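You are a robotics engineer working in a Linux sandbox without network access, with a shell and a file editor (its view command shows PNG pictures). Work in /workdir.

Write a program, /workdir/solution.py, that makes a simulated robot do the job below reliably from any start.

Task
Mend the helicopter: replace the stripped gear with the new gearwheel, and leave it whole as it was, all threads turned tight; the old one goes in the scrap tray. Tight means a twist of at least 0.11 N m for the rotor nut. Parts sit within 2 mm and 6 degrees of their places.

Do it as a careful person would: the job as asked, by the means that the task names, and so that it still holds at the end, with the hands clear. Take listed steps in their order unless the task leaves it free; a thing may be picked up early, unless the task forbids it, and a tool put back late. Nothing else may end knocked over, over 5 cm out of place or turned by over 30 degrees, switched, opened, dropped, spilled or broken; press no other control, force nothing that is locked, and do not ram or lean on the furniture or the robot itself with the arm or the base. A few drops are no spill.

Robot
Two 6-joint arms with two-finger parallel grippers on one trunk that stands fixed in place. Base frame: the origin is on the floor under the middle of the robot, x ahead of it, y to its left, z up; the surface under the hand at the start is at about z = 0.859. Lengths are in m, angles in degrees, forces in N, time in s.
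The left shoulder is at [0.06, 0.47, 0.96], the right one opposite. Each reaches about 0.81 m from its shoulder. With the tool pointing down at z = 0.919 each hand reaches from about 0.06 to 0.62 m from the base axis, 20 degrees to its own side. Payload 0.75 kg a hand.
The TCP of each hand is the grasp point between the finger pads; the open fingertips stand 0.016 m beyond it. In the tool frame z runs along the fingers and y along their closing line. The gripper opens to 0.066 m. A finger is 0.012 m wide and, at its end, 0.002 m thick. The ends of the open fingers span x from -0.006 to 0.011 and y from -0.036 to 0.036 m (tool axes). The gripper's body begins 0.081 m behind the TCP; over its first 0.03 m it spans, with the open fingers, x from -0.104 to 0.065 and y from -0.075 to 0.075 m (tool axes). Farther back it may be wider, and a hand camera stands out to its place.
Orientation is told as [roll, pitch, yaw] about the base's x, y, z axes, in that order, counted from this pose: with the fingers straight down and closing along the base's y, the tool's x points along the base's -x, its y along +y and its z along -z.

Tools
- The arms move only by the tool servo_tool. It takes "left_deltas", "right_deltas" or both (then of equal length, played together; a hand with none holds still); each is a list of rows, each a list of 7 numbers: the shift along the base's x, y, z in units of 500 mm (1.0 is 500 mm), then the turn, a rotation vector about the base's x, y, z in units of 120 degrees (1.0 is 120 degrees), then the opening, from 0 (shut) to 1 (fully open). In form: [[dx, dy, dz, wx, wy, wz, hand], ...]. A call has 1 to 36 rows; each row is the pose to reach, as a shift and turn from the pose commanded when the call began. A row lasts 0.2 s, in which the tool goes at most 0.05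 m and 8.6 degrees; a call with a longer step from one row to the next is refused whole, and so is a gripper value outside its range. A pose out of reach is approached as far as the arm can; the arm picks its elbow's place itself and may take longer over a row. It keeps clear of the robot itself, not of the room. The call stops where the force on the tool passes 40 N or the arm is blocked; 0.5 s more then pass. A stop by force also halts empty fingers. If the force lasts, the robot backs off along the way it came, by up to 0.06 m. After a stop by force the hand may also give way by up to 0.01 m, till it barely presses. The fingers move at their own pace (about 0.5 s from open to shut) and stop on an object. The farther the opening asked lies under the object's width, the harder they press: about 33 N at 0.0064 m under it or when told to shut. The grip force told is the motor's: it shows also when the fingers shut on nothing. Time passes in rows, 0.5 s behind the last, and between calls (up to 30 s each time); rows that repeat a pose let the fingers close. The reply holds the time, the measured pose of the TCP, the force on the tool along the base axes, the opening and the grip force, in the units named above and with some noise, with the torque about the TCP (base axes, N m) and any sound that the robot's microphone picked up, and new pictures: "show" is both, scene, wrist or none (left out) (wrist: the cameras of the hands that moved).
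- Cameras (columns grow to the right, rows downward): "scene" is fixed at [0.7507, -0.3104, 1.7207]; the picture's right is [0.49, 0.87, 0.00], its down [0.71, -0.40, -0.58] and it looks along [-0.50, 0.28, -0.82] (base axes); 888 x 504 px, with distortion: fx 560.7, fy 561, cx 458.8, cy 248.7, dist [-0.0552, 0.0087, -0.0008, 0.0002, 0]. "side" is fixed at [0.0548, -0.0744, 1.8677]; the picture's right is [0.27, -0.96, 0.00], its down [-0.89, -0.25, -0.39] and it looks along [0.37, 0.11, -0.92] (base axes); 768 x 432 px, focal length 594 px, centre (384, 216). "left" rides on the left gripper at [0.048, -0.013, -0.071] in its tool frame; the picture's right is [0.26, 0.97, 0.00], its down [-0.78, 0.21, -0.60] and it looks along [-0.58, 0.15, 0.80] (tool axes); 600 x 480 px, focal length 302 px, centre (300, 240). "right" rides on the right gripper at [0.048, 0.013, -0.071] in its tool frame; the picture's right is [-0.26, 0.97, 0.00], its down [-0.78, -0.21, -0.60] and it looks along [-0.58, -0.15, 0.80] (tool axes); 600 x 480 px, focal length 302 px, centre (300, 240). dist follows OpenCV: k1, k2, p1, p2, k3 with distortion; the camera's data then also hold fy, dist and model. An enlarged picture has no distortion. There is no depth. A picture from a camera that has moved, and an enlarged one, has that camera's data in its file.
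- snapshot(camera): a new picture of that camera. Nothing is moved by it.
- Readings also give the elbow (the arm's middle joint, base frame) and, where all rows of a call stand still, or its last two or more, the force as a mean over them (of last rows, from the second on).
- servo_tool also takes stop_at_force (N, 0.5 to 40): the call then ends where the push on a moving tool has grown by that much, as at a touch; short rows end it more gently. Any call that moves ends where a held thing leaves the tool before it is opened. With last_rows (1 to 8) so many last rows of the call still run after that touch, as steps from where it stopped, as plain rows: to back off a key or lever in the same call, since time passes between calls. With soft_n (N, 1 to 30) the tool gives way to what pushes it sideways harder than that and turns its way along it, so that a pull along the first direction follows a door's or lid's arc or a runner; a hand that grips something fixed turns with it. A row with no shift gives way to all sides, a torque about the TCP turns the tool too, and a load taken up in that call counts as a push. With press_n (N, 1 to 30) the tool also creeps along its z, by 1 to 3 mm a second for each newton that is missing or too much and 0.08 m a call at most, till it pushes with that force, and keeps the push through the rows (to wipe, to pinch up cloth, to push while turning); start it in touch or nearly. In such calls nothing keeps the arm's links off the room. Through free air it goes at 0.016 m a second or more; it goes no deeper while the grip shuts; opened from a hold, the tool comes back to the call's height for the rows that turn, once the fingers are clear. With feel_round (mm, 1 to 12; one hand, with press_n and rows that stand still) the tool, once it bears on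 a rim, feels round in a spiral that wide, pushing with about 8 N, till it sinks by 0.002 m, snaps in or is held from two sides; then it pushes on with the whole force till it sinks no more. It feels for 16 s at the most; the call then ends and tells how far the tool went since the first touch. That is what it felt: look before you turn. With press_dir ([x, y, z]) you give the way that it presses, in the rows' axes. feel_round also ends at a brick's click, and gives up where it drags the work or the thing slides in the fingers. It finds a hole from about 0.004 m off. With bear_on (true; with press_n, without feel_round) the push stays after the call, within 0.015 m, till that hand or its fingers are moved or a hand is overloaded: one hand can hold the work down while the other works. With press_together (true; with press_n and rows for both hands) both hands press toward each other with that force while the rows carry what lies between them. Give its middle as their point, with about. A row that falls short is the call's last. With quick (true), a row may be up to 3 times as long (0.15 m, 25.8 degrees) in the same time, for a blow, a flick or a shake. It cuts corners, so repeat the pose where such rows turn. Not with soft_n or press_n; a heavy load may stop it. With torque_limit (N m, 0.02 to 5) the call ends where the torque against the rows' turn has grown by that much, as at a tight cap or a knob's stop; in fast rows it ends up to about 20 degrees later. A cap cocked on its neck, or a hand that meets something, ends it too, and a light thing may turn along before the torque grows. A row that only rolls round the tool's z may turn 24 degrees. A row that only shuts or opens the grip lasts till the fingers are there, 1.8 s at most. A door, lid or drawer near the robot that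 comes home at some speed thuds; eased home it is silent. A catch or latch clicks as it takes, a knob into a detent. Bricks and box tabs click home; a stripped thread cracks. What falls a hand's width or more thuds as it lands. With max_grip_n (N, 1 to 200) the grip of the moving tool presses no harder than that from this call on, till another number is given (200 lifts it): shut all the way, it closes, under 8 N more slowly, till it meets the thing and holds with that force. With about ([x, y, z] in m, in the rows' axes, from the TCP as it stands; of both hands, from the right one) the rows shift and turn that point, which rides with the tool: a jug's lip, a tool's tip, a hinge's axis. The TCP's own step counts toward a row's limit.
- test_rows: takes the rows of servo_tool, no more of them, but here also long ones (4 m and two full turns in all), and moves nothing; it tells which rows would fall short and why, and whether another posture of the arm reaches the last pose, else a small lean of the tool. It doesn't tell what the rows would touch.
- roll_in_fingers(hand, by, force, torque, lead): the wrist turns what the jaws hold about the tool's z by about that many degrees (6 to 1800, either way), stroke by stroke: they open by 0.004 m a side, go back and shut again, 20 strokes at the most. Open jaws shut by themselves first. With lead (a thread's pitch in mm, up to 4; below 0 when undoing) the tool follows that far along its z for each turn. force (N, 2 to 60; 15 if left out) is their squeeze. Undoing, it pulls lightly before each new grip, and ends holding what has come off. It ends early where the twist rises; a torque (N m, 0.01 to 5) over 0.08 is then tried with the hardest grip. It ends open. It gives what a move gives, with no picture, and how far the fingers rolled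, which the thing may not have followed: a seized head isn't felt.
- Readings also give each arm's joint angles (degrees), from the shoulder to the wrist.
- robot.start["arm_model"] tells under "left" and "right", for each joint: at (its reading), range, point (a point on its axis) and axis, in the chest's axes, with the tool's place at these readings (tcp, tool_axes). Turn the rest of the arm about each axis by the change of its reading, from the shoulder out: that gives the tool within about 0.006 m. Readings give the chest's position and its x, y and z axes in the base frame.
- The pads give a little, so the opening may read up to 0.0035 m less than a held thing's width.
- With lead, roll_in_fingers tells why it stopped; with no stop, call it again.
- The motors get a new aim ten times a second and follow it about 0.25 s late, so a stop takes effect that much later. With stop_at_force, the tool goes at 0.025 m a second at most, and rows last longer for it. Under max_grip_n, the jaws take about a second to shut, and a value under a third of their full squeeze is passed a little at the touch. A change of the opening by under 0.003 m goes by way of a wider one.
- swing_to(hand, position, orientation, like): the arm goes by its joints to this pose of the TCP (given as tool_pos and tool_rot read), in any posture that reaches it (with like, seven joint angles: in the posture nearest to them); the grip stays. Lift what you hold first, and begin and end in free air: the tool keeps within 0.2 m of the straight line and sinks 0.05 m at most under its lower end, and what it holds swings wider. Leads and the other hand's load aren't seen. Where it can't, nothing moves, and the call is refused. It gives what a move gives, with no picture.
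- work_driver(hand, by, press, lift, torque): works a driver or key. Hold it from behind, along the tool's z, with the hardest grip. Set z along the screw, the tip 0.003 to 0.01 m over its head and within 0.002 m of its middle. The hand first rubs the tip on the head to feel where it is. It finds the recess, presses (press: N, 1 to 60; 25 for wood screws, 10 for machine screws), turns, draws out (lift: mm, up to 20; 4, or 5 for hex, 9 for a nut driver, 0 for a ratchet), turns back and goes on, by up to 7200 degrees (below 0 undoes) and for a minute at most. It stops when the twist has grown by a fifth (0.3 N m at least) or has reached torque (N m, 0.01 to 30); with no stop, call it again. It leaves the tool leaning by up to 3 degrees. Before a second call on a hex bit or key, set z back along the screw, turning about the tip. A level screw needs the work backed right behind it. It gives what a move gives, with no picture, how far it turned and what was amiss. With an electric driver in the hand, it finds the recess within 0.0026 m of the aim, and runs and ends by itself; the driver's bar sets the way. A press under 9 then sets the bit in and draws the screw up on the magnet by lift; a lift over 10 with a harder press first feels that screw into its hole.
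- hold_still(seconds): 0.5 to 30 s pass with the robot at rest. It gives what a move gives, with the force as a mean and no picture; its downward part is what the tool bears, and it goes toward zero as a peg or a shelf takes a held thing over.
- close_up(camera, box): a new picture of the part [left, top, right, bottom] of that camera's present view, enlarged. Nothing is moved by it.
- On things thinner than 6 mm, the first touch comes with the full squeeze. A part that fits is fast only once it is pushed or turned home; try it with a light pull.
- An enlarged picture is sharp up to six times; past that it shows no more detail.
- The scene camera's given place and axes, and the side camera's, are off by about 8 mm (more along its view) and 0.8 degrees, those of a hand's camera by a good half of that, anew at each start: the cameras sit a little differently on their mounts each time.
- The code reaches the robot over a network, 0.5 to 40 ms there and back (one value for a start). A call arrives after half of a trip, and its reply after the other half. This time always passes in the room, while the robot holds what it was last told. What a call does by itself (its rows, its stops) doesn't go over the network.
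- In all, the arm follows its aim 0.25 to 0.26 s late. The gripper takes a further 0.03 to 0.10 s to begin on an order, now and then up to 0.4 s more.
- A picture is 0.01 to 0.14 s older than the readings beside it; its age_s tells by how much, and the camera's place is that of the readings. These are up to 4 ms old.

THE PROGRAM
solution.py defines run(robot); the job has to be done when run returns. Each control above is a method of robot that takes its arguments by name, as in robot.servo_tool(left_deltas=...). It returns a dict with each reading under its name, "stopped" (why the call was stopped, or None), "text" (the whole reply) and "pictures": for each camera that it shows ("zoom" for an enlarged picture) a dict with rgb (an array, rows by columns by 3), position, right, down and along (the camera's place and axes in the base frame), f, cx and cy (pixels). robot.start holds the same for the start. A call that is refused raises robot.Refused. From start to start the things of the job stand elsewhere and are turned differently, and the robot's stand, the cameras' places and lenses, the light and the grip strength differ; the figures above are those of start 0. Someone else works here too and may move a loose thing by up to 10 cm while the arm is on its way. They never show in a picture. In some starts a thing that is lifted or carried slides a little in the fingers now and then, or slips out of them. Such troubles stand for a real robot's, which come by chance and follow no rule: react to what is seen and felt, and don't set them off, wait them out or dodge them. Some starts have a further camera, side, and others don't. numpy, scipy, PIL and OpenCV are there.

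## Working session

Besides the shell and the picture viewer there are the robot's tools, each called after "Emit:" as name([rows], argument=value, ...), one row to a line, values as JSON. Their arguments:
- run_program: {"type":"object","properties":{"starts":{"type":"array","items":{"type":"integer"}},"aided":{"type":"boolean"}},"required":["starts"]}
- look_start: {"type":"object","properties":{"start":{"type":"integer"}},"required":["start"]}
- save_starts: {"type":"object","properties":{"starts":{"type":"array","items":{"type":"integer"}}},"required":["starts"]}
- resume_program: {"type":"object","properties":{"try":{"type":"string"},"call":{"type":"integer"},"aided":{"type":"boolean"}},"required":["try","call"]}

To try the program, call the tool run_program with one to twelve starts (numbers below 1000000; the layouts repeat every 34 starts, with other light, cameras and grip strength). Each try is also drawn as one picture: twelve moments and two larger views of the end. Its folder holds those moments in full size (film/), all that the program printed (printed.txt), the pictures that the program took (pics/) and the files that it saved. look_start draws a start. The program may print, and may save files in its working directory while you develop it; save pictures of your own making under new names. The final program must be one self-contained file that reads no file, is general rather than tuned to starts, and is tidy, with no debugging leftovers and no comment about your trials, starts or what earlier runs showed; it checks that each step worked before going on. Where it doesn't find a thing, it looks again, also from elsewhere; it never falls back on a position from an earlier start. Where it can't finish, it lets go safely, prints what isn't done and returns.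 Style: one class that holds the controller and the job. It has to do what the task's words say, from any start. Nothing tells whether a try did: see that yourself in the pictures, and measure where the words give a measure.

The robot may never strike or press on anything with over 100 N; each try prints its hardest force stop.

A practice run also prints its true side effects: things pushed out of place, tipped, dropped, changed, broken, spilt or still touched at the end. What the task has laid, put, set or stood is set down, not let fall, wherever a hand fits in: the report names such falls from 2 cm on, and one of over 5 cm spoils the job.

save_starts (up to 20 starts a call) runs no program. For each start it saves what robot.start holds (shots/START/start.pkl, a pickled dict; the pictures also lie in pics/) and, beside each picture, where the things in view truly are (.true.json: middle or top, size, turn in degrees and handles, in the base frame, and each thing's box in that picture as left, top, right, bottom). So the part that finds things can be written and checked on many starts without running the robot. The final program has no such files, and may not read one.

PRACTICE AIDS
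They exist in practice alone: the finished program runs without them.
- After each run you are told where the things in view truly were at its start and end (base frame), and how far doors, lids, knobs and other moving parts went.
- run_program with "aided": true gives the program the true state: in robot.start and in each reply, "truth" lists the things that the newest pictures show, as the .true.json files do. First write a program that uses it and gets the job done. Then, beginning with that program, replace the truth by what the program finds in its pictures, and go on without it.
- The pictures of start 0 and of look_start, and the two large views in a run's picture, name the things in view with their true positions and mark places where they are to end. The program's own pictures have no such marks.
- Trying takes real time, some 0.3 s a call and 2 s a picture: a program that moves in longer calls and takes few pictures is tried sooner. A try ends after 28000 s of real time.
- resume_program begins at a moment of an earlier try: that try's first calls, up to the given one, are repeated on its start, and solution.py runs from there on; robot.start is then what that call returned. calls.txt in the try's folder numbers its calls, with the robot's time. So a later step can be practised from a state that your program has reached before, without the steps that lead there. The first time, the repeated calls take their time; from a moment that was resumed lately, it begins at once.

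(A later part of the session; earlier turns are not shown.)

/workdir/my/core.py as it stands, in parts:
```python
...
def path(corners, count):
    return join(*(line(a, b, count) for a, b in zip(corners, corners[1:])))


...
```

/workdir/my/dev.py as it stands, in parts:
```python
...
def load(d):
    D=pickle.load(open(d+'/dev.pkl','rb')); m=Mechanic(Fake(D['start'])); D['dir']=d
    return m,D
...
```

```bash
cd /workdir; cat src/i_*.py; cat my/dev.py
```

```text
    # ------------------------------------------------------------ the job

    def calibrate(self, side):
        """Learn the errors of an arm's readings from several views of the helicopter."""
        self.distrust(side)
        for swerve in SWERVES:
            self.travel(side, self.viewpoint(side, "helicopter", swerve))
            if self.sight_fingers(side) > 0.4:
                break
            self.distrust(side)
        self.find("helicopter")
        if not all(self.shows("helicopter", swerve) for swerve in SWERVES[::-2]):
            raise InterruptedError("the views of the helicopter disagree")
        self.calibrated.add(side)

    def employ(self, side):
        """Let this hand work while the other rests."""
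        if side != self.working:
            self.rest(self.working)
            self.working = side
        if side not in self.calibrated:
            self.calibrate(side)

    def get_ready(self):
        for side in ("right", "left"):
            self.rest(side)
        views = [make_view(self.robot.start["pictures"]["scene"], "scene camera"), self.photograph("scene")]
        for name in ("helicopter", "new gear", "scrap tray"):
            self.stand(name, np.eye(4), 0, 0)
            if name == "helicopter":
                for part in STACK:
                    self.thread(part, self.things[part].seat)
            self.stand(name, self.overview(views, name)[0], 15, 3)
        self.calibrate("left")
        self.home, self.bench = self.pose("helicopter"), self.pose("helicopter")[2, 3]
        for view in self.sweep("left"):
            self.chart(view)
        self.find("new gear")

    def undo_nut(self):
        """Turn the nut until it comes off; the hand keeps it."""
        if self.nodes["nut"].parent != "helicopter":
            return
        self.grip_nut(-STROKE / 2)
        while self.nut_turns < THREAD_TURNS or not self.comes_off():
            if self.nut_turns > 3 * THREAD_TURNS:
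                raise RuntimeError("the nut does not come off")
            if wrist_roll(self.arms["left"], self.pose("left")) > 0:
                self.regrip_nut(-STROKE / 2)
            self.stroke(STROKE)
        self.set_jaws("left", 0, max_grip_n=LIGHT_GRIP)

    def put_aside(self, side, shared=False):
        name = self.load(side)
        spot = self.choose_spot(side, name, shared or side == "right")
        self.set_down(side, name, lambda: spot)

    def fetch(self, side, name, shared):
        """Stretch for a part and lay it nearer to this hand or, if shared, to the other."""
        self.employ(side)
        if not self.load(side):
            self.pick(side, name, stretching=True)
        self.put_aside(side, shared)

    def within_grip(self, side, name, stretching=False):
        if self.nodes[name].parent in SIDES:
            return self.load(side) == name
        return bool(self.choose_grip(side, name) or self.choose_grip(side, name, stretching))

    def uncover(self, name):
        """Lay aside all that sits over a part on the mast."""
        for other in STACK[::-1]:
            together = self.nodes[name].parent == self.nodes[other].parent == "helicopter"
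            if together and self.things[other].seat > self.things[name].seat:
                self.lay_aside(other)

    def clear_way_to(self, name):
        """Do something about a part that no hand can grip; the step then has to begin anew."""
        if self.nodes[name].parent:
            raise RuntimeError(f"the {name} is out of reach")
        if name == "nut" and self.nodes["rotor head"].parent:
            self.lay_aside("rotor head")
        else:
            self.drag_clear(name)
        raise InterruptedError(f"the {name} could not be gripped where it lay")

    def have(self, side, name):
        """Get a part into a hand; one that has fallen is found, uncovered and fetched as needed."""
        if self.load(side) not in (None, name):
            self.put_aside(side)
        self.uncover(name)
        if name == "nut":
            self.undo_nut()
        if self.lost(name):
            self.find(name)
        if not any(self.within_grip(hand, name, stretching=True) for hand in SIDES):
            self.clear_way_to(name)
        if not self.within_grip(side, name, stretching=True):
            self.fetch(OTHER[side], name, shared=True)
        if not self.within_grip(side, name):
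            self.fetch(side, name, shared=False)
        self.employ(side)
        if not self.load(side):
            self.pick(side, name)

    def lay_aside(self, name):
        self.have("left", name)
        self.put_aside("left", shared=name == "old gear")

    def scrap_old_gear(self):
        if not any(map(self.load, SIDES)):
            self.employ("right")
            self.find("scrap tray")
        self.have("right", "old gear")
        floor = frame((0, 0, TRAY_FLOOR))
        degrees = self.easiest_turn("right", "old gear", self.pose("scrap tray") @ floor,
                                    self.surroundings("old gear", "scrap tray"))
        self.set_down("right", "old gear", lambda: self.pose("scrap tray") @ floor @ upright(degrees=degrees),
                      "scrap tray")
        if np.abs(carry(inv(self.pose("scrap tray")), self.pose("old gear")[:3, 3])[:2]).max() > 25:
            raise InterruptedError("the old gear is not in the tray")

    def mount(self, name):
        about = self.things[name]
        self.have("left", name)
        degrees = self.easiest_turn("left", name, raised(self.pose("helicopter"), about.seat), np.zeros((1, 3)))
        self.slide_on(name, degrees)
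        self.bear("left", 0)
        self.thread(name, about.seat, heading(self.on_mast(name)))
        self.loosen(name, spread((0, 0, 1.5), (0, 0, 2)))
        self.let_go("left", name)
        self.look("left", name, closely=True)
        if not self.seated(name):
            raise InterruptedError(f"the {name} does not sit right")

    def seated(self, name):
        about, pose = self.things[name], self.on_mast(name)
        turned = abs(wrap(heading(pose), about.period)) if about.square else 0
        return self.nodes[name].parent == "helicopter" and abs(pose[2, 3] - about.seat) < 2.3 and turned < 4

    def displaced(self):
        """Whether the work has dragged the helicopter well out of its place, or out of easy reach."""
        change, middle = inv(self.home) @ self.pose("helicopter"), np.array([0, -80, 0])
        away = [norm((pose[:3, 3] - self.arms["left"].shoulder)[:2]) for pose in (self.pose("helicopter"), self.home)]
        return (abs(heading(change)) > 14 or norm(carry(change, middle) - middle) > 28
                or away[0] > max(525, away[1] + 4))

    def straighten(self):
        """Slide a displaced helicopter back by its bridge."""
        if self.displaced():
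            if self.load("left"):
                self.put_aside("left")
            self.uncover("bridge")
            self.reach_for("left", "bridge")
            self.close_on("left", "bridge", FIRM_GRIP)
            hand = inv(self.pose("helicopter")) @ self.pose("left")
            nearer = 6 * unit((self.arms["left"].shoulder - self.home[:3, 3]) * (1, 1, 0))
            self.glide("left", frame(nearer) @ self.home @ hand, pace=4, free=False)
            self.bear("left", 0)
            self.stand("helicopter", self.pose("left") @ inv(hand), 4, 5)
            self.let_go("left", "bridge")
            self.look("left", "helicopter")

    def ready_for_nut(self):
        return all(map(self.seated, UNDER_NUT)) and not self.displaced()

    def have_nut_ready(self):
        """Get the nut upright and square into the left hand, with all in order under its place."""
        for _ in range(8):
            self.have("left", "nut")
            hold = self.nodes["nut"].pose
            if self.things["nut"].quarters:
                self.right_nut()
            elif not self.ready_for_nut():
                self.straighten()
                for name in UNDER_NUT:
                    if not self.seated(name):
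                        self.mount(name)
            elif tilt(hold) < 174 or abs(hold[0, 3]) > 4.5:
                self.put_aside("left")
            else:
                return
        raise RuntimeError("the nut cannot be made ready")

    def set_nut_on(self, aside):
        """Lower the nut onto the mast; returns whether it is seen to sit over the tip."""
        self.have_nut_ready()
        degrees = STROKE / 2 - wrist_roll(self.arms["left"], self.over_mast("nut", THREAD_TOP, 0))
        self.travel("left", self.over_mast("nut", MAST_TOP + 6, degrees))
        self.line_up("nut", degrees, aside)
        self.sinks_to("nut", THREAD_TOP, degrees, aside)
        self.look("left", "helicopter", closely=True)
        pose = self.on_mast("nut")
        return pose[2, 3] < THREAD_TOP + 1.8 and norm(pose[:2, 3]) < 2 and tilt(pose) < 6

    def start_nut(self):
        """Set the nut on the mast and turn it until the thread holds it."""
        for aside in ASIDES:
            if self.nodes["nut"].parent == "helicopter":
                self.grip_nut(STROKE / 2)
            elif self.set_nut_on(aside):
                self.thread("nut", THREAD_TOP)
                self.nut_turns = THREAD_TURNS
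            else:
                continue
            self.stroke(-STROKE)
            if not self.comes_off():
                if self.ready_for_nut():
                    return
                self.undo_nut()
        raise RuntimeError("the nut does not take the thread")

    def tighten_nut(self):
        """Run the nut down, and turn it on until the wrist feels well over the twist that is asked."""
        newtons = 9
        self.grip_nut(STROKE / 2)
        while self.nut_turns > -4 and newtons < 16:
            if self.nut_turns > 1.6 and self.on_mast("nut")[2, 3] > THREAD_FOOT + 1:
                self.stroke(-STROKE)
            else:
                reached = self.creep(newtons)
                if reached is not None and reached > 1.3 * TIGHT:
                    print(f"The nut is tight at about {reached:.2f} N m.")
                    return self.let_go("left", "nut")
                newtons += 3 * (reached is not None)
            self.regrip_nut(STROKE / 2)
        raise RuntimeError("the nut does not get tight")

    def inspect(self):
        self.find("helicopter")
        for name in STACK[1:]:
            self.loosen(name, spread((0, 0, 0.5), (0, 0, 2)))
        self.look("left", "nut", closely=True)
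        for name in (*UNDER_NUT, "nut"):
            if not self.seated(name):
                raise RuntimeError(f"the {name} does not sit right")

    def unload(self, side):
        name = self.load(side)
        if name and self.round_mast(name):
            self.sinks_to(name, THREAD_TOP if name == "nut" else self.things[name].seat, heading(self.on_mast(name)))
            self.release(name)
            self.let_go(side, name)
        elif name:
            self.put_aside(side)

    def withdraw(self):
        """Put down what the hands hold, and take them clear."""
        for side in SIDES:
            for step in (self.unload, self.rest):
                try:
                    self.attempt(step, side)
                except (RuntimeError, self.robot.Refused) as trouble:
                    print(f"The {side} hand is not clear: {trouble}.")

    def attempt(self, step, *arguments):
        """Do a step, and begin it anew after a mishap."""
        for self.mishaps in range(10):
            try:
                self.open_empty_hands()
                return step(*arguments)
            except InterruptedError as mishap:
                print(f"Trying again: {mishap}.")
        raise RuntimeError("it went wrong again and again")

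    def steps(self):
        return [
            ("find the helicopter and the new gear", self.get_ready),
            ("undo the nut", self.undo_nut),
            *((f"lay the {name} aside", self.lay_aside, name) for name in STACK[::-1]),
            ("put the old gear in the scrap tray", self.scrap_old_gear),
            *((f"mount the {name}", self.mount, name) for name in UNDER_NUT[:2]),
            ("see that the helicopter stands in its place", self.straighten),
            *((f"mount the {name}", self.mount, name) for name in UNDER_NUT[2:]),
            ("start the nut", self.start_nut),
            ("tighten the nut", self.tighten_nut),
            ("see that all parts sit right", self.inspect)]

    def repair(self):
        steps = self.steps()
        try:
            while steps:
                self.attempt(*steps[0][1:])
                del steps[0]
            print("The helicopter is mended.")
        except (RuntimeError, self.robot.Refused) as trouble:
            print(f"Stopped: {trouble}. Not done: {'; '.join(step[0] for step in steps)}.")
        self.withdraw()


def run(robot):
    Mechanic(robot).repair()
import sys,pickle,os,traceback
sys.path.insert(0,'/workdir/my')
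import core
from core import *
np.set_printoptions(precision=2,suppress=True,linewidth=200)
def draw(m,view,names=None,k=1):
    img=cv2.resize(view.rgb,None,fx=k,fy=k,interpolation=cv2.INTER_CUBIC) if k!=1 else view.rgb.copy()
    cols=[(0,255,0),(255,0,255),(0,255,255),(255,255,0)]
    for j,n in enumerate(names or [n for n in m.nodes if n in m.things]):
        for p in (m.edges_in_sight(view,n).pixels+.5)*k-.5:
            cv2.circle(img,tuple(int(x) for x in np.round(p*16)),13,cols[j%4],-1,cv2.LINE_AA,4)
    return img
NAMES={'nut':'rotor nut','rotor head':'rotor head','swashplate':'swashplate','bridge':'bearing bridge','old gear':'stripped gear','new gear':'gearwheel','helicopter':'model helicopter','scrap tray':'scrap tray'}
class Spy:
    def __init__(s,robot): s.r=robot; s.start=robot.start; s.Refused=robot.Refused; s.log=[]; s.n=0; s.truth={t['name']:t for t in robot.start.get('truth',[])}
    def __getattr__(s,name):
        def f(**k):
            r=getattr(s.r,name)(**k); s.n+=1
            for t in r.get('truth') or []:
                if 'centre' in t: s.truth[t['name']]=t
            s.log.append((s.n,name,k,{a:b for a,b in r.items() if a!='pictures'})); s.last=r
            return r
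        return f
class Dev(Mechanic):
    def __init__(s,robot):
        s.shots=[]; s.tag=''; s.out=open('trace.txt','w')
        super().__init__(Spy(robot))
    def say(s,*a,loud=False):
        print(s.robot.n,*a,file=s.out,flush=True)
        if loud: print(s.robot.n,*a)
    def photograph(s,camera):
        v=super().photograph(camera); s.note(v,s.robot.last['pictures'][camera]); return v
    def enlarge(s,view,point,times):
        v=super().enlarge(view,point,times); s.note(v,s.robot.last['pictures']['zoom']); return v
    def note(s,v,pic):
        v.shot=dict(n=s.robot.n,tag=s.tag,camera=v.camera,pic={k:x for k,x in pic.items() if k!='rgb'},before=s.state(),truth=s.robot.last.get('truth'),file=f'shot{len(s.shots):03d}.png')
        cv2.imwrite(v.shot['file'],pic['rgb'][...,::-1]); s.shots.append(v.shot); s.lastview=v
    def state(s):
        mem=s.remember(); return ((*mem[:3],mem[3].quarters),{k:(a.joints.copy(),a.width) for k,a in s.arms.items()})
    def fit(s,views,*a,**k):
        super().fit(views,*a,**k)
        for v in views:
            if hasattr(v,'shot'): v.shot['after']=s.state()
    def lock(s,view,*a,**k):
        r=super().lock(view,*a,**k)
        if hasattr(view,'shot'): view.shot['after']=s.state()
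        return r
    def trials(s,view,name,reach):
        s.scores=[]
        for x in super().trials(view,name,reach): s.scores.append(round(float(x),2)); yield x
    def confirm(s,view,name,*a,**k):
        r=super().confirm(view,name,*a,**k); N=s.nodes[name]; P=N.pose
        if hasattr(view,'shot'): view.shot['after']=s.state()
        t=s.robot.truth.get(NAMES[name])
        s.say('  see#%d'%(len(s.shots)-1),name+('/%d'%s.things[name].quarters if name=='nut' else ''),'in',N.parent,r,s.scores,P[:3,3].round(1),'h %.1f t %.1f'%(heading(P),tilt(P)),*([t['centre'],t['yaw'],t['tilt']] if t else []))
        return r
    def sight_fingers(s,side):
        r=super().sight_fingers(side); s.say('fingers %.2f'%r); return r
    def attempt(s,step,*a):
        s.tag=step.__name__+' '+' '.join(map(str,a)); s.say('STEP',s.tag,'t=%.0f'%s.reply['clock']); 
        def logged(*a):
            try: return step(*a)
            except (InterruptedError,RuntimeError) as e: s.say('MISHAP',s.tag,e); raise
        return super().attempt(logged,*a)
    def settle(s,side,goal,**k):
        n=s.robot.n
        try: super().settle(side,goal,**k)
        finally: s.say('  settle',s.robot.n-n,(carry(s.pose(side),FINGERTIP)-carry(goal,FINGERTIP)).round(1))
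    def glide(s,side,*g,**k):
        super().glide(side,*g,**k)
        if not k.get('free',True):
            L=s.load(side); s.status('  push miss %s'%gap(s.pose(side),g[-1])[:3].round(1)+(' foot %s h %.1f'%(s.on_mast(L)[:3,3].round(1),heading(s.on_mast(L))) if L else ''),side,loud=False)
    def close_on(s,side,*a,**k):
        try: super().close_on(side,*a,**k)
        finally: s.status('  shut',side,loud=False)
    def roll(s,side,d,**k):
        r=super().roll(side,d,**k); s.status('  roll %.0f turns %.2f '%(d,s.nut_turns)+str([s.robot.truth[NAMES[n]]['yaw'] for n in ('nut','rotor head','swashplate','helicopter') if NAMES[n] in s.robot.truth]),side,loud=False); return r
    def height_of_held_nut(s):
        r=super().height_of_held_nut(); s.say('  nut height %.1f'%r); return r
    def choose_grip(s,*a,**k):
        r=super().choose_grip(*a,**k)
        if sys._getframe(1).f_code.co_name=='reach_for' or not r: s.say('grip',a,r)
        return r
    def choose_spot(s,*a,**k):
        r=super().choose_spot(*a,**k); s.say('spot',a,(inv(s.pose('helicopter'))@r)[:2,3].round(),round(heading(r))); return r
    def command(s,tool,**k):
        r=super().command(tool,**k)
        if r['stopped']: s.say('STOPPED',r['stopped'][:90])
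        if r['stopped'] and 'held thing' in r['stopped']:
            for side in SIDES:
                L=s.load(side)
                if L:
                    t=s.robot.truth.get(NAMES[L]); P=s.pose(L); T=s.pose(side)
                    s.say('SLIP',L,'g',s.lastgrip,'height %.0f'%(P[2,3]-s.bench),'on mast',s.on_mast(L)[:2,3].round(),'moved (tool x,y)',t and (T[:3,:3].T@np.r_[np.array(t['centre'][:2])*1e3-P[:2,3],0])[:2].round(),t and (t['centre'],t['tilt']),loud=True)
        s.lastgrip=max(r['left_grip_force'],r['right_grip_force'])
        if 'sound' in r['text'].lower() or 'heard' in r['text'].lower(): s.say('TEXT',[l for l in r['text'].split('\n') if 'sound' in l.lower() or 'heard' in l.lower()])
        return r
    def status(s,tag,side='left',loud=True):
        r=s.reply; T=s.pose(side); H=s.pose('helicopter') if 'helicopter' in s.nodes else np.eye(4)
        s.say(tag,'tip',carry(inv(H)@T,FINGERTIP),'yaw %.1f tilt %.1f'%(heading(T),180-tilt(T)),'F',r[side+'_wrist_force'],'Tz',r[side+'_wrist_torque'][2],'w %.1f'%s.arms[side].width,'g',r[side+'_grip_force'],r['stopped'] or '',loud=loud)
    def checkpoint(s,**extra):
        pickle.dump(({k:v for k,v in s.__dict__.items() if k not in('robot','out','shots','lastview')},s.robot.start,extra),open(f'ckpt{s.robot.n}.pkl','wb'))
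    def steps(s): return super().steps()[getattr(s,'stepno',0):]
    def save(s):
        pickle.dump(dict(bare=s.bare,shots=s.shots,log=s.robot.log,start=s.robot.start),open('dev.pkl','wb'))
def main(robot,job,cls=Dev,resume=None):
    if resume:
        d,start,extra=pickle.load(open('/workdir/runs/%s/ckpt%d.pkl'%resume,'rb'))
        m=cls.__new__(cls); m.__dict__.update(d); m.robot=Spy(robot); m.robot.start=start; m.robot.n=resume[1]; m.shots=[]; m.out=open('trace.txt','w')
    else: m=cls(robot)
    try: job(m)
    except Exception: traceback.print_exc(file=sys.stdout)
    m.save()
class Fake:
    Refused=Exception
    def __init__(s,start): s.start=start
def load(d):
    D=pickle.load(open(d+'/dev.pkl','rb')); m=Mechanic(Fake(D['start'])); D['dir']=d
    return m,D
def restore(m,D,i,when='after'):
    sh=D['shots'][i]; mem,arms=sh.get(when,sh['before']); m.recall((*mem[:3],NUTS[mem[3] if len(mem)>3 else 0]))
    for k,(q,w) in arms.items(): m.arms[k].joints=q; m.arms[k].width=w
    return make_view(dict(sh['pic'],rgb=np.ascontiguousarray(cv2.imread(D['dir']+'/'+sh['file'])[...,::-1])),sh['camera'])
if __name__=='__main__':
    from pm import montage
    m,D=load(sys.argv[1]); N=len(D['shots']); idx=list(eval(sys.argv[3])) if len(sys.argv)>3 else range(N); ims=[]
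    idx=[i for i in idx if i<N]
    for i in idx:
        v=restore(m,D,i); ims.append(v.rgb if len(sys.argv)>4 and sys.argv[4]=='raw' else draw(m,v))
    montage(ims,int(sys.argv[2]),out='/workdir/my/m.png',labels=[f"{i%N} c{D['shots'][i]['n']} {D['shots'][i]['tag']}" for i in idx]); print(N)
```

```bash
cd /workdir; wc runs/038_start241/trace.txt; cat runs/038_start241/printed.txt | head -30; grep -n -i "slipped\|not where\|MISHAP" runs/038_start241/trace.txt
```

```text
  428  9024 46358 runs/038_start241/trace.txt
Trying again: the old gear slipped out of the fingers.
Trying again: the helicopter was not where it had been.
The nut is tight at about 0.21 N m.
The helicopter is mended.
137:257 MISHAP lay_aside old gear the old gear slipped out of the fingers
142:266 MISHAP lay_aside old gear the helicopter was not where it had been
```

```bash
cd /workdir; sed -n 1,160p runs/038_start241/trace.txt | cut -c1-220
```

```text
0 STEP get_ready  t=0
5 fingers 0.78
7   see#2 helicopter in None True [0.06, 0.55] [448.3 126.  868. ] h -0.1 t 0.0 [0.448, 0.042, 0.938] -90.0 0
9   see#3 helicopter in None True [0.52] [449.  126.7 868. ] h 0.8 t 0.0 [0.448, 0.042, 0.938] -90.0 0
12   see#4 helicopter in None True [0.51] [449.3 125.6 868.1] h 1.2 t 0.0 [0.448, 0.042, 0.938] -90.0 0
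14   see#5 helicopter in None True [0.56] [448.9 126.  868.1] h 1.1 t 0.0 [0.448, 0.042, 0.938] -90.0 0
31   see#13 new gear in None False [0.15, 0.25, 0.22, 0.29, 0.12, 0.21, 0.22, 0.27] [637. -16. 868.] h -30.0 t 0.0 [0.318, 0.236, 0.876] 133.0 0
33   see#14 new gear in None False [0.13, 0.22, 0.25, 0.18, 0.13, 0.13, 0.17, 0.13] [637. -16. 868.] h -30.0 t 0.0 [0.318, 0.236, 0.876] 133.0 0
35   see#15 new gear in None False [0.22, 0.2, 0.19, 0.33, 0.13, 0.13, 0.17, 0.3] [637. -16. 868.] h -30.0 t 0.0 [0.318, 0.236, 0.876] 133.0 0
40   see#17 new gear in None True [0.08, 0.63] [321.3 243.  866.7] h -15.0 t 0.0 [0.318, 0.236, 0.876] 133.0 0
42   see#18 new gear in None True [0.66] [321.2 243.  866.6] h -14.8 t 0.0 [0.318, 0.236, 0.876] 133.0 0
42 STEP undo_nut  t=110
45   see#19 helicopter in None True [0.56] [454.5 129.9 868.4] h 1.7 t 0.0 [0.448, 0.042, 0.938] -90.0 0
45   see#19 nut/0 in helicopter True [0.72] [  0.    0.  131.9] h -0.0 t 0.0 [0.448, 0.12, 1.006] -90.0 0
47   see#20 helicopter in None True [0.57] [454.6 129.8 868.4] h 1.8 t 0.0 [0.448, 0.042, 0.938] -90.0 0
47   see#20 nut/0 in helicopter True [0.74] [  0.   0. 132.] h -0.0 t 0.1 [0.448, 0.12, 1.006] -90.0 0
48   settle 0 [0.  0.3 1.4]
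50   shut tip [  1.91  -0.1  137.01] yaw 169.3 tilt 0.2 F [1.2, -0.3, 0.8] Tz 0.02 w 23.0 g 32.9 
51   push miss [ 0.9  1.7 -0.2] tip [  1.13   0.55 136.81] yaw 169.8 tilt 0.3 F [12.8, -11.5, 4.4] Tz -0.14 w 22.9 g 33.0 
55   roll 300 turns 0.83 [-141.0, -86.0, -86.0, -86.0] tip [ -1.52  -2.25 137.  ] yaw 109.3 tilt 0.4 F [5.4, -4.6, 13.4] Tz -0.12 w 23.0 g 33.0 
60   roll -300 turns 0.83 [-141.0, -86.0, -86.0, -86.0] tip [ -0.34   0.85 138.51] yaw 169.4 tilt 0.7 F [-7.2, 7.1, -5.0] Tz 0.14 w 35.7 g 0.1 
61   see#21 helicopter in None True [0.13, 0.52] [451.6 132.8 868.4] h 5.4 t 0.0 [0.45, 0.045, 0.938] -86.0 0
61   see#21 nut/0 in helicopter True [0.51] [  0.    0.  132.5] h -0.0 t 0.1 [0.445, 0.123, 1.007] -141.0 0
62   settle 1 [-0.2 -0.7  0.6]
64   shut tip [  3.54  -1.36 135.03] yaw 169.5 tilt 0.1 F [11.2, -10.0, 4.8] Tz -0.03 w 24.5 g 33.0 
65   push miss [0.7 1.8 0.1] tip [  3.54  -1.34 135.13] yaw 170.0 tilt 0.4 F [-8.0, 8.5, -0.4] Tz -0.13 w 23.3 g 33.6 
69   roll 300 turns 1.67 [172.0, -85.0, -85.0, -85.0] tip [  0.25  -6.11 135.01] yaw 109.5 tilt 0.3 F [7.2, -7.3, 13.6] Tz -0.11 w 23.3 g 33.2 
74   roll -301 turns 1.67 [165.0, -84.0, -84.0, -84.0] tip [  2.07  -4.54 135.62] yaw 169.1 tilt 0.2 F [4.0, -5.2, 1.8] Tz 0.09 w 36.2 g 0.1 
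75   see#22 helicopter in None True [0.52] [452.3 135.7 868.4] h 7.5 t 0.0 [0.452, 0.047, 0.938] -84.0 0
75   see#22 nut/0 in helicopter True [0.47, 0.47, 0.47] [ -0.1  -0.1 133.1] h -0.0 t 0.0 [0.445, 0.124, 1.008] 165.0 0
76   settle 1 [-0.4 -0.2 -1.6]
78   shut tip [  1.9    0.09 134.82] yaw 169.4 tilt 0.3 F [-0.7, 0.8, -0.3] Tz -0.03 w 24.9 g 32.3 
79   push miss [ 0.7  1.7 -0.1] tip [  1.85  -0.03 134.73] yaw 169.8 tilt 0.5 F [-9.1, 9.1, -0.5] Tz -0.1 w 24.9 g 32.5 
83   roll 300 turns 2.50 [105.0, -84.0, -84.0, -84.0] tip [ -0.2   -0.24 135.03] yaw 109.8 tilt 1.0 F [-7.6, 7.5, 4.0] Tz -0.11 w 24.9 g 32.8 
89   roll -300 turns 2.50 [105.0, -84.0, -84.0, -84.0] tip [  2.91   2.22 139.24] yaw 170.0 tilt 1.4 F [-1.8, 0.4, 0.2] Tz 0.07 w 35.7 g 0.1 
90   see#23 helicopter in None True [0.52] [451.8 138.5 868.4] h 7.8 t 0.0 [0.451, 0.049, 0.938] -84.0 0
90   see#23 nut/0 in helicopter True [0.5] [ -0.    0.1 133.8] h -0.0 t 0.1 [0.443, 0.127, 1.009] 105.0 0
92   settle 2 [0.4 0.4 0.2]
94   shut tip [  3.    -0.09 137.02] yaw 170.2 tilt 0.3 F [2.8, -1.3, 0.4] Tz -0.02 w 23.0 g 33.0 
95   push miss [ 1.2  2.  -0.4] tip [  3.76  -0.12 136.62] yaw 170.8 tilt 0.4 F [-5.6, 7.0, 0.5] Tz -0.1 w 23.0 g 32.9 
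99   roll 300 turns 3.33 [42.0, -85.0, -85.0, -85.0] tip [  1.27  -2.44 136.9 ] yaw 110.7 tilt 0.4 F [-4.1, 2.5, 6.1] Tz -0.12 w 23.0 g 33.4 
105   roll -301 turns 3.33 [41.0, -85.0, -85.0, -85.0] tip [  4.79  -0.56 139.91] yaw 170.5 tilt 0.7 F [-5.7, 4.3, -2.5] Tz 0.08 w 36.1 g 0.1 
106   see#24 helicopter in None True [0.52] [452.1 139.7 868.4] h 7.4 t 0.0 [0.451, 0.05, 0.938] -85.0 0
106   see#24 nut/0 in helicopter True [0.56] [ -0.1  -0.2 134.6] h -0.0 t 0.1 [0.444, 0.128, 1.01] 41.0 0
108   settle 2 [-0.8 -0.1  0.8]
110   shut tip [  1.45   0.68 136.65] yaw 170.0 tilt 0.6 F [-2.9, 2.4, 0.2] Tz 0.05 w 24.4 g 33.3 
111   push miss [ 0.8  1.  -0.5] tip [  1.64  -0.36 136.15] yaw 170.0 tilt 0.5 F [-5.1, 6.3, -0.3] Tz -0.07 w 24.4 g 33.2 
115   roll 300 turns 4.17 [-4.0, -85.0, -85.0, -85.0] tip [ -0.5   -0.85 135.45] yaw 109.7 tilt 0.8 F [-1.7, 3.3, 8.0] Tz -0.11 w 23.1 g 33.0 
121   roll -300 turns 4.17 [-4.0, -85.0, -85.0, -85.0] tip [  3.32   0.18 138.35] yaw 170.3 tilt 0.9 F [-3.7, 1.9, -0.8] Tz 0.07 w 36.2 g 0.1 
122   see#25 helicopter in None True [0.52] [451.3 141.1 868.4] h 7.4 t 0.0 [0.451, 0.052, 0.938] -85.0 0
122   see#25 nut/0 in helicopter True [0.46, 0.46, 0.66] [  0.   -0.1 135.7] h 6.0 t 0.1 [0.443, 0.129, 1.011] -4.0 0
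123   settle 1 [-0.2 -0.7  0.3]
125   shut tip [  2.07   0.21 135.43] yaw 169.9 tilt 0.4 F [-5.6, 5.1, -1.1] Tz -0.02 w 23.4 g 33.2 
126   push miss [ 0.7  1.9 -0.1] tip [  2.53   0.1  135.32] yaw 170.4 tilt 0.4 F [-5.7, 6.8, 0.3] Tz -0.11 w 23.5 g 33.2 
130   roll 300 turns 5.00 [-53.0, -83.0, -83.0, -83.0] tip [ -0.27  -4.88 135.5 ] yaw 109.6 tilt 0.4 F [1.7, -2.2, 8.6] Tz -0.14 w 23.4 g 32.9 
135   roll -300 turns 5.00 [-53.0, -83.0, -83.0, -83.0] tip [  2.76  -2.54 134.81] yaw 170.0 tilt 0.6 F [2.2, -1.8, 0.1] Tz 0.05 w 36.0 g 0.1 
136   see#26 helicopter in None True [0.54] [451.7 144.3 868.4] h 9.4 t 0.0 [0.451, 0.053, 0.938] -83.0 0
136   see#26 nut/0 in helicopter True [0.7] [  0.   -0.  136.7] h -0.0 t 0.1 [0.442, 0.131, 1.011] -53.0 0
138   settle 2 [0.  0.3 0.7]
140   shut tip [  2.26  -0.08 138.37] yaw 170.6 tilt 0.2 F [-5.7, 4.2, -0.1] Tz 0.07 w 24.8 g 32.6 
141   push miss [ 0.3  1.7 -0.3] tip [  2.25  -0.3  138.07] yaw 170.9 tilt 0.3 F [-9.8, 10.9, 1.2] Tz -0.08 w 24.8 g 32.6 
145   roll 300 turns 5.83 [-112.0, -83.0, -83.0, -83.0] tip [ -0.31  -2.73 138.47] yaw 110.7 tilt 0.0 F [-3.8, 2.9, 5.1] Tz -0.08 w 24.8 g 33.0 
150   roll -301 turns 5.83 [-112.0, -83.0, -83.0, -83.0] tip [  2.32  -0.38 137.66] yaw 170.6 tilt 0.1 F [3.1, -2.7, -0.4] Tz 0.1 w 35.9 g 0.0 
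151   see#27 helicopter in None True [0.53] [451.1 145.1 868.4] h 9.4 t 0.0 [0.451, 0.054, 0.938] -83.0 0
151   see#27 nut/0 in helicopter True [0.68] [  0.1  -0.2 137.7] h -0.0 t 0.0 [0.441, 0.131, 1.012] -112.0 0
153   settle 2 [0.2 0.1 0.1]
155   shut tip [  3.3   -0.63 140.01] yaw 170.3 tilt 0.3 F [0.0, -0.5, 0.3] Tz 0.0 w 23.2 g 33.3 
156   push miss [ 0.5  1.8 -0.2] tip [  3.61  -0.85 139.81] yaw 170.8 tilt 0.3 F [-8.3, 8.5, -0.2] Tz -0.09 w 23.2 g 32.8 
160   roll 300 turns 6.67 [177.0, -83.0, -83.0, -83.0] tip [  0.18  -4.24 139.4 ] yaw 110.5 tilt 0.3 F [0.5, -0.6, 8.0] Tz -0.03 w 23.3 g 33.0 
162   see#28 helicopter in None True [0.49] [450.5 145.2 868.4] h 9.5 t 0.0 [0.451, 0.055, 0.938] -83.0 0
163   nut height 137.6
164   push miss [-0.4  0.2 -1. ] foot [ -0.5   0.1 144.5] h -0.1 tip [  0.29  -3.74 146.48] yaw 110.5 tilt 0.3 F [-10.7, 9.8, -5.7] Tz -0.01 w 23.3 g 32.6 
165   see#30 helicopter in None True [0.48] [450.2 145.2 868.3] h 9.5 t 0.0 [0.451, 0.055, 0.938] -83.0 0
166   nut height 144.7
167 STEP lay_aside nut t=312
167 spot ('left', 'nut', False) [113. 184.] -170
171   see#32 nut/0 in left True [0.47, 0.46] [-1.5  0.3 18.1] h 101.1 t 178.6 [0.53, 0.328, 0.888] -2.0 0
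172   push miss [ 1.2 -0.4  0.9] foot [113.8 183.8  -2.1] h 179.7 tip [112.74 188.21  -0.15] yaw -69.6 tilt 1.6 F [3.8, -2.5, 6.5] Tz 0.08 w 23.7 g 6.5 
176   see#33 nut/0 in None True [0.6] [531.9 345.6 868. ] h -170.7 t 0.0 [0.53, 0.328, 0.874] -4.0 0
176 STEP lay_aside rotor head t=333
176 grip ('left', 'rotor head', False) (-90, 0)
179   see#34 helicopter in None True [0.5] [450.3 145.5 868.3] h 9.5 t 0.0 [0.451, 0.055, 0.938] -83.0 0
179   see#34 rotor head in helicopter True [0.65] [  0.   -0.  102.2] h 0.2 t 0.2 [0.441, 0.132, 0.985] -83.0 0
181   see#35 helicopter in None True [0.52] [450.5 145.3 868.3] h 9.4 t 0.0 [0.451, 0.055, 0.938] -83.0 0
181   see#35 rotor head in helicopter True [0.67] [  0.   -0.  102.2] h 0.2 t 0.2 [0.441, 0.132, 0.985] -83.0 0
183   settle 1 [0.6 0.7 0.7]
185   shut tip [  0.44   0.32 117.06] yaw -80.5 tilt 0.2 F [9.1, -8.4, 4.3] Tz -0.02 w 17.4 g 22.2 
186   push miss [-0.5  0.2 -1.4] foot [ -0.2   0.2 108.8] h 0.2 tip [ -0.09   0.56 123.66] yaw -80.5 tilt 0.3 F [-9.7, 8.4, -5.3] Tz 0.01 w 17.4 g 22.7 
187   push miss [-0.1  0.7 -0.6] foot [  0.5   0.7 148.4] h 0.2 tip [  0.48   1.02 163.32] yaw -80.5 tilt 0.2 F [-8.9, 8.1, -5.0] Tz -0.07 w 17.4 g 22.8 
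189   see#36 rotor head in left True [0.67] [ 2.2  0.  30.9] h -90.1 t 179.5 [0.441, 0.131, 1.031] -83.0 0
189   see#36 helicopter in None True [0.4, 0.4] [450.4 145.4 868.3] h 9.3 t 0.0 [0.451, 0.054, 0.938] -83.0 0
190 spot ('left', 'rotor head', False) [ 34. 325.] 9
193   see#38 rotor head in left True [0.64] [ 2.3  0.  31. ] h -90.1 t 179.5 [0.435, 0.458, 0.896] -83.0 0
194   push miss [0.5 0.3 1.9] foot [ 34.5 325.4  -1.4] h -0.1 tip [ 34.49 326.06  13.61] yaw -81.1 tilt 0.4 F [-1.1, -0.6, 6.9] Tz 0.06 w 17.5 g 8.0 
198   see#39 rotor head in None True [0.69] [432.7 472.1 868.4] h 9.0 t 0.0 [0.435, 0.458, 0.883] -84.0 0
198 STEP lay_aside swashplate t=376
198 grip ('left', 'swashplate', False) (-90, 0)
201   see#40 helicopter in None True [0.45, 0.45] [450.6 145.4 868.2] h 9.3 t 0.0 [0.451, 0.054, 0.938] -83.0 0
201   see#40 swashplate in helicopter True [0.51] [ 0.2  0.  84.1] h 0.3 t 0.2 [0.441, 0.132, 0.961] -83.0 0
203   see#41 helicopter in None True [0.51] [450.6 145.4 868.2] h 9.4 t 0.0 [0.451, 0.054, 0.938] -83.0 0
203   see#41 swashplate in helicopter True [0.52] [ 0.2  0.  83.9] h 0.1 t 0.2 [0.441, 0.132, 0.961] -83.0 0
209   settle 5 [ 0.  -0.  -1.8]
211   shut tip [ 0.22 -0.79 85.85] yaw -80.7 tilt 0.1 F [4.3, -4.0, 1.4] Tz -0.02 w 33.1 g 22.8 
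212   push miss [-0.   0.6  1.7] foot [ 0.3  0.6 93.6] h 0.1 tip [ 0.32 -0.2  95.55] yaw -80.7 tilt 0.1 F [0.7, 0.4, -5.0] Tz -0.05 w 33.1 g 22.6 
213   push miss [-1.2  0.5  0.2] foot [ -0.9   0.7 149.2] h 0.4 tip [ -0.93  -0.14 151.14] yaw -80.4 tilt 0.3 F [-10.6, 9.8, -5.9] Tz -0.06 w 33.1 g 22.7 
215   see#42 swashplate in left True [0.55] [ 3.2 -0.1 17.7] h -90.3 t 179.7 [0.44, 0.131, 1.027] -82.0 1
215   see#42 helicopter in None True [0.44, 0.44] [450.7 145.2 868.2] h 9.4 t 0.0 [0.451, 0.054, 0.938] -83.0 0
216 spot ('left', 'swashplate', False) [115. 258.] 99
219   see#44 swashplate in left True [0.64] [ 3.1 -0.1 17.7] h -90.4 t 179.6 [0.523, 0.402, 0.891] 8.0 0
220   push miss [ 1.1 -0.3  2.8] foot [115.8 257.   -0.4] h 89.8 tip [115.91 257.04   1.36] yaw 8.7 tilt 0.1 F [1.3, -1.3, 6.8] Tz 0.06 w 33.4 g 8.1 
224   see#45 swashplate in None True [0.62] [523.2 417.2 868.2] h 99.1 t 0.0 [0.524, 0.401, 0.877] 7.0 0
224 STEP lay_aside bridge t=431
224 grip ('left', 'bridge', False) (-90, 0)
227   see#46 helicopter in None True [0.46, 0.46] [450.5 145.3 868.2] h 9.3 t 0.0 [0.451, 0.054, 0.938] -83.0 0
227   see#46 bridge in helicopter True [0.58] [ 0.1  0.  70.3] h -0.0 t 0.1 [0.441, 0.132, 0.945] -83.0 0
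229   see#47 helicopter in None True [0.48] [450.8 145.  868.2] h 9.4 t 0.0 [0.451, 0.054, 0.938] -83.0 0
229   see#47 bridge in helicopter True [0.49] [ 0.1  0.  70.4] h -0.0 t 0.2 [0.441, 0.132, 0.945] -83.0 0
230   settle 0 [-0.5  0.  -0.8]
232   shut tip [-0.22 -0.56 72.98] yaw -81.0 tilt 0.2 F [6.4, -6.5, 1.6] Tz 0.01 w 19.5 g 22.5 
233   push miss [-0.6  0.4  1.4] foot [-0.8  0.5 79.8] h -0.0 tip [-0.76 -0.06 82.39] yaw -81.0 tilt 0.1 F [1.2, -0.6, -3.8] Tz -0.01 w 19.5 g 22.3 
234   push miss [-0.5  0.   0.1] foot [ -0.7   0.1 149.1] h 0.0 tip [ -0.72  -0.46 151.67] yaw -80.9 tilt 0.2 F [-9.9, 10.1, -4.9] Tz 0.04 w 19.5 g 22.1 
236   see#48 bridge in left True [0.62] [ 3.5 -0.  19.1] h -90.3 t 179.5 [0.44, 0.131, 1.025] -83.0 0
236   see#48 helicopter in None True [0.4, 0.41] [450.5 145.2 868.2] h 9.3 t 0.0 [0.45, 0.055, 0.938] -83.0 0
237 spot ('left', 'bridge', False) [149. 416.] -171
241   see#50 bridge in left True [0.6] [ 3.5 -0.1 19.2] h -90.4 t 179.4 [0.539, 0.565, 0.89] 97.0 1
242   push miss [1.1 1.  2.1] foot [150.6 417.1  -1. ] h -179.8 tip [150.48 417.62   2.18] yaw 99.0 tilt 0.4 F [2.3, -0.6, 4.8] Tz 0.04 w 20.0 g 7.4 
246   see#51 bridge in None True [0.65] [531.7 580.6 868. ] h -170.6 t 0.0 [0.538, 0.564, 0.875] 97.0 0
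246 STEP lay_aside old gear t=478
246 grip ('left', 'old gear', False) (320, 18)
250   see#52 helicopter in None True [0.52] [450.  145.3 868.2] h 9.4 t 0.0 [0.45, 0.055, 0.938] -83.0 0
250   see#52 old gear in helicopter True [0.46, 0.46, 0.46] [ 0.1 -0.1 51.9] h -0.4 t 0.0 [0.441, 0.132, 0.928] -84.0 0
252   see#53 helicopter in None True [0.5] [449.8 145.2 868.2] h 9.5 t 0.0 [0.45, 0.055, 0.938] -83.0 0
252   see#53 old gear in helicopter True [0.45, 0.45, 0.45] [ 0.1 -0.  51.9] h -0.9 t 0.1 [0.441, 0.132, 0.928] -84.0 0
253   settle 0 [-0.5  0.8 -1.7]
255   shut tip [-0.61  0.81 61.6 ] yaw -40.2 tilt 17.8 F [1.7, 0.0, -1.1] Tz 0.06 w 19.2 g 23.2 
256   push miss [-0.2  0.5  1.6] foot [-0.1  0.5 61.5] h -0.9 tip [-0.78  1.37 71.21] yaw -40.1 tilt 17.6 F [1.0, 0.3, -4.5] Tz -0.03 w 19.2 g 22.6 
257 MISHAP lay_aside old gear the old gear slipped out of the fingers
258 grip ('left', 'old gear', False) (320, 18)
261   see#54 helicopter in None False [0.01, 0.07] [449.8 145.2 868.2] h 9.5 t 0.0 [0.394, 0.048, 0.938] -90.0 0
264   see#55 helicopter in None True [0.02, 0.09, 0.5] [403.1 137.3 867.5] h 2.0 t 0.1 [0.394, 0.048, 0.938] -90.0 0
266   see#56 helicopter in None True [0.5] [403.5 137.7 867.5] h 1.7 t 0.1 [0.394, 0.048, 0.938] -90.0 0
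266 MISHAP lay_aside old gear the helicopter was not where it had been
266 grip ('left', 'old gear', False) (320, 18)
269   see#57 helicopter in None True [0.52] [403.3 137.6 867.5] h 1.9 t 0.0 [0.394, 0.048, 0.938] -90.0 0
269   see#57 old gear in helicopter True [0.45, 0.46, 0.46] [ 0.  -0.1 52.1] h 1.9 t 0.1 [0.394, 0.126, 0.928] -88.0 0
271   see#58 helicopter in None True [0.5] [403.3 137.9 867.6] h 1.9 t 0.0 [0.394, 0.048, 0.938] -90.0 0
271   see#58 old gear in helicopter True [0.44, 0.44, 0.44] [ 0.1 -0.1 52.1] h 1.8 t 0.1 [0.394, 0.126, 0.928] -88.0 0
272   settle 0 [-0.8 -0.2 -0.8]
274   shut tip [-0.97 -0.58 62.67] yaw -40.4 tilt 17.8 F [2.9, -4.5, 0.3] Tz -0.05 w 18.9 g 23.3 
275   push miss [-0.3 -0.2  1.1] foot [-1.  -1.  61.2] h 1.9 tip [-1.32 -0.73 71.78] yaw -40.3 tilt 17.7 F [0.6, -1.9, -4.1] Tz 0.0 w 18.9 g 22.8 
276   push miss [-0.7  0.1  0.2] foot [ -1.5  -0.7 149.2] h 2.0 tip [ -1.73  -0.45 159.81] yaw -40.2 tilt 17.5 F [-0.6, -1.0, -5.1] Tz 0.08 w 18.9 g 22.8 
278   see#59 old gear in left True [0.36, 0.33] [ 6.2 -0.1 25.8] h -40.3 t 161.9 [0.393, 0.125, 1.028] -91.0 0
278   see#59 helicopter in None True [0.55] [402.4 137.7 867.5] h 1.6 t 0.0 [0.392, 0.047, 0.938] -90.0 0
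279 spot ('left', 'old gear', True) [ -46. -132.] 32
282   see#61 old gear in left True [0.26, 0.28] [ 6.2 -0.1 26. ] h -40.3 t 162.1 [0.346, -0.007, 0.89] -60.0 0
283   push miss [ 0.1 -0.9  2.1] foot [ -45.8 -133.6   -0.3] h 30.2 tip [ -45.87 -133.42   10.24] yaw -9.9 tilt 18.3 F [-1.7, 0.1, 5.4] Tz 0.14 w 19.0 g 8.0 
287   see#62 old gear in None True [0.49] [360.9   1.7 867.9] h 31.6 t 0.0 [0.347, -0.008, 0.876] -60.0 0
287 STEP scrap_old_gear  t=569
292 fingers 0.80
294   see#64 helicopter in None True [0.5] [401.1 136.6 867.6] h 0.4 t 0.1 [0.392, 0.047, 0.938] -90.0 0
```

```bash
cd /workdir/my; python3 - <<'E'
import pickle,sys
sys.path.insert(0,'.')
from dev import *
D=pickle.load(open('../runs/038_start241/dev.pkl','rb'))
for n,name,k,r in D['log']:
    if 253<=n<=262:
        print(n,name,{a:(len(b) if isinstance(b,list) else b) for a,b in k.items()})
        print('   ',r['clock'],r['left_tool_pos'],r['left_tool_rot'],r['left_wrist_force'],r['left_width'],r['left_grip_force'],r['stopped'])
        if n in (257,258): print(r['text'][:1500])
        print('   ',[(t['name'],t.get('centre'),t.get('yaw'),t.get('tilt')) for t in r.get('truth') or [] if t['name'] in('model helicopter','stripped gear')])
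        if n in (257,258,259,260) and 'left_deltas' in k: print(np.array(k['left_deltas'])*[500,500,500,120,120,120,1])
E
python3 dev.py ../runs/038_start241 2 '[52,53,54,55]' raw
```

```text
253 servo_tool {'left_deltas': 14}
    498.1 [0.4371, 0.1312, 0.9477] [1.3, -18.8, -45.1] [-1.2, 0.2, 2.3] 0.0359 0.1 None
    [('stripped gear', [0.441, 0.132, 0.928], -84.0, 0), ('model helicopter', [0.45, 0.055, 0.938], -83.0, 0)]
254 servo_tool {'left_deltas': 3}
    499.2 [0.4365, 0.1315, 0.9475] [1.2, -18.6, -45.1] [0.8, -0.7, -0.4] 0.0359 0.0 None
    [('stripped gear', [0.441, 0.132, 0.928], -84.0, 0), ('model helicopter', [0.45, 0.055, 0.938], -83.0, 0)]
255 servo_tool {'left_deltas': 4, 'max_grip_n': 25.0}
    501.1 [0.4368, 0.1312, 0.9477] [1.0, -18.7, -45.0] [1.7, 0.0, -1.1] 0.0192 23.2 None
    [('stripped gear', [0.441, 0.132, 0.929], -83.0, 0), ('model helicopter', [0.45, 0.055, 0.938], -83.0, 0)]
256 servo_tool {'left_deltas': 7}
    503.1 [0.4366, 0.1317, 0.9573] [1.1, -18.5, -45.0] [1.0, 0.3, -4.5] 0.0192 22.6 None
    [('stripped gear', [0.44, 0.132, 0.938], -83.0, 0), ('model helicopter', [0.45, 0.055, 0.938], -83.0, 0)]
257 servo_tool {'left_deltas': 21}
    507.9 [0.435, 0.1313, 1.0394] [0.4, -17.8, -44.6] [0.9, -0.3, -7.4] 0.0053 32.8 None
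clock: 507.9
left_tool_pos: [0.435, 0.1313, 1.0394]
left_tool_rot: [0.4, -17.8, -44.6]
left_wrist_force: [0.9, -0.3, -7.4]
left_mean force: [0.94, -0.59, -8.25]
left_wrist_torque: [-0.04, -0.12, -0.05]
left_width: 0.0053
left_grip_force: 32.8
left_joint angles: [41.9, 17.0, 0.0, 73.0, 0.4, 72.3, -2.7]
left_elbow: [0.1669, 0.3717, 1.2309]
right_tool_pos: [0.2958, -0.5799, 1.1435]
right_tool_rot: [-0.1, 0.9, -25.0]
right_wrist_force: [0.0, 0.0, -1.1]
right_mean force: [0.05, -0.25, 0.09]
right_wrist_torque: [0.0, 0.0, -0.02]
right_width: 0.0662
right_grip_force: 0.0
right_joint angles: [-24.9, -16.1, 0.0, 91.0, -0.1, 106.1, 0.0]
right_elbow: [0.0378, -0.458, 1.2657]
left joints allow a turn about the tool's z of: [170.0, -170.0]
chest position: [-0.0002, 0.0001, 0.96]
chest axes: [[1.0, 0.0, -0.0001], [0.0, 1.0, 0.0], [0.0001, 0.0, 1.0]]
    [('stripped gear', [0.439, 0.131, 0.996], -83.0, 1), ('model helicopter', [0.448, 0.053, 1.006], -83.0, 1)]
[[-0.79  0.28  6.47  0.06  0.19  0.06  0.  ]
 [-0.96  0.43 11.35  0.05  0.19  0.07  0.  ]
 [-1.13  0.57 16.22  0.04  0.18  0.07  0.  ]
 [-1.3   0.72 21.09  0.03  0.18  0.07  0.  ]
 [-1.47  0.87 25.97  0.02  0.17  0.07  0.  ]
 [-1.64  1.01 30.84  0.01  0.17  0.07  0.  ]
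 [-1.82  1.16 35.71 -0.    0.16  0.08  0.  ]
 [-1.99  1.31 40.58 -0.01  0.16  0.08  0.  ]
 [-2.16  1.45 45.44 -0.03  0.15  0.08  0.  ]
 [-2.34  1.6  50.31 -0.14  0.24  0.44  0.  ]
 [-2.51  1.75 55.17 -0.15  0.24  0.44  0.  ]
 [-2.69  1.9  60.04 -0.16  0.23  0.44  0.  ]
 [-2.86  2.05 64.9  -0.17  0.23  0.44  0.  ]
 [-3.04  2.2  69.76 -0.18  0.23  0.44  0.  ]
 [-3.22  2.35 74.62 -0.2   0.22  0.45  0.  ]
 [-3.4   2.5  79.48 -0.21  0.22  0.45  0.  ]
 [-3.57  2.65 84.33 -0.22  0.21  0.45  0.  ]
 [-3.75  2.8  89.19 -0.23  0.21  0.45  0.  ]
 [-3.75  2.8  89.19 -0.23  0.21  0.45  0.  ]
 [-3.75  2.8  89.19 -0.23  0.21  0.45  0.  ]
 [-3.75  2.8  89.19 -0.23  0.21  0.45  0.  ]]
258 servo_tool {'left_deltas': 4}
    509.4 [0.435, 0.1312, 1.0463] [0.4, -18.6, -44.6] [-0.2, -1.4, -3.6] 0.0215 0.0 None
clock: 509.4
left_tool_pos: [0.435, 0.1312, 1.0463]
left_tool_rot: [0.4, -18.6, -44.6]
left_wrist_force: [-0.2, -1.4, -3.6]
left_mean force: [0.31, -0.72, -4.76]
left_wrist_torque: [-0.01, -0.08, 0.03]
left_width: 0.0215
left_grip_force: 0.0
left_joint angles: [41.9, 16.4, 0.0, 72.7, 0.5, 72.4, -2.7]
left_elbow: [0.1667, 0.3734, 1.2284]
right_tool_pos: [0.2958, -0.5799, 1.1435]
right_tool_rot: [-0.1, 0.9, -25.0]
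right_wrist_force: [-0.2, 0.2, 0.1]
right_mean force: [0.03, -0.08, -0.17]
right_wrist_torque: [-0.01, -0.01, 0.0]
right_width: 0.0662
right_grip_force: 0.0
right_joint angles: [-24.9, -16.1, 0.0, 91.0, -0.1, 106.1, 0.0]
right_elbow: [0.0378, -0.458, 1.2657]
left joints allow a turn about the tool's z of: [170.0, -170.0]
chest position: [-0.0002, 0.0001, 0.96]
chest axes: [[1.0, 0.0, 0.0], [0.0, 1.0, 0.0], [0.0, 0.0, 1.0]]
    [('stripped gear', [0.394, 0.126, 0.928], -88.0, 0), ('model helicopter', [0.394, 0.048, 0.938], -90.0, 0)]
[[0.   0.   0.   0.   0.   0.   0.32]
 [0.   0.   0.   0.   0.   0.   0.32]
 [0.   0.   0.   0.   0.   0.   0.32]
 [0.   0.   0.   0.   0.   0.   0.32]]
259 servo_tool {'left_deltas': 4}
    510.9 [0.4357, 0.1306, 1.0483] [0.4, -19.0, -44.6] [5.1, -4.6, 0.0] 0.0364 0.1 None
    [('stripped gear', [0.394, 0.126, 0.928], -88.0, 0), ('model helicopter', [0.394, 0.048, 0.938], -90.0, 0)]
[[0.   0.   0.   0.   0.   0.   0.55]
 [0.   0.   0.   0.   0.   0.   0.55]
 [0.   0.   0.   0.   0.   0.   0.55]
 [0.   0.   0.   0.   0.   0.   0.55]]
260 servo_tool {'left_deltas': 9}
    513.2 [0.3962, 0.1694, 1.0537] [1.4, -18.9, -44.7] [6.0, -5.6, 2.0] 0.0364 0.0 None
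    [('stripped gear', [0.394, 0.126, 0.928], -88.0, 0), ('model helicopter', [0.394, 0.048, 0.938], -90.0, 0)]
[[ -1.55  -0.51   9.1   -0.62   0.2    0.03   0.55]
 [ -1.55  -0.51   9.1   -0.62   0.2    0.03   0.55]
 [ -1.55  -0.51   9.1   -0.62   0.2    0.03   0.55]
 [-14.84  13.79   1.8    0.31   0.29   0.09   0.55]
 [-27.82  26.18   0.55   0.58   0.18   0.12   0.55]
 [-41.95  37.29  -0.65   0.84   0.06  -0.06   0.55]
 [-41.95  37.29  -0.65   0.84   0.06  -0.06   0.55]
 [-41.95  37.29  -0.65   0.84   0.06  -0.06   0.55]
 [-41.95  37.29  -0.65   0.84   0.06  -0.06   0.55]]
261 snapshot {'camera': 'left'}
156Traceback (most recent call last):
  File "<stdin>", line 8, in <module>
KeyError: 'clock'
```

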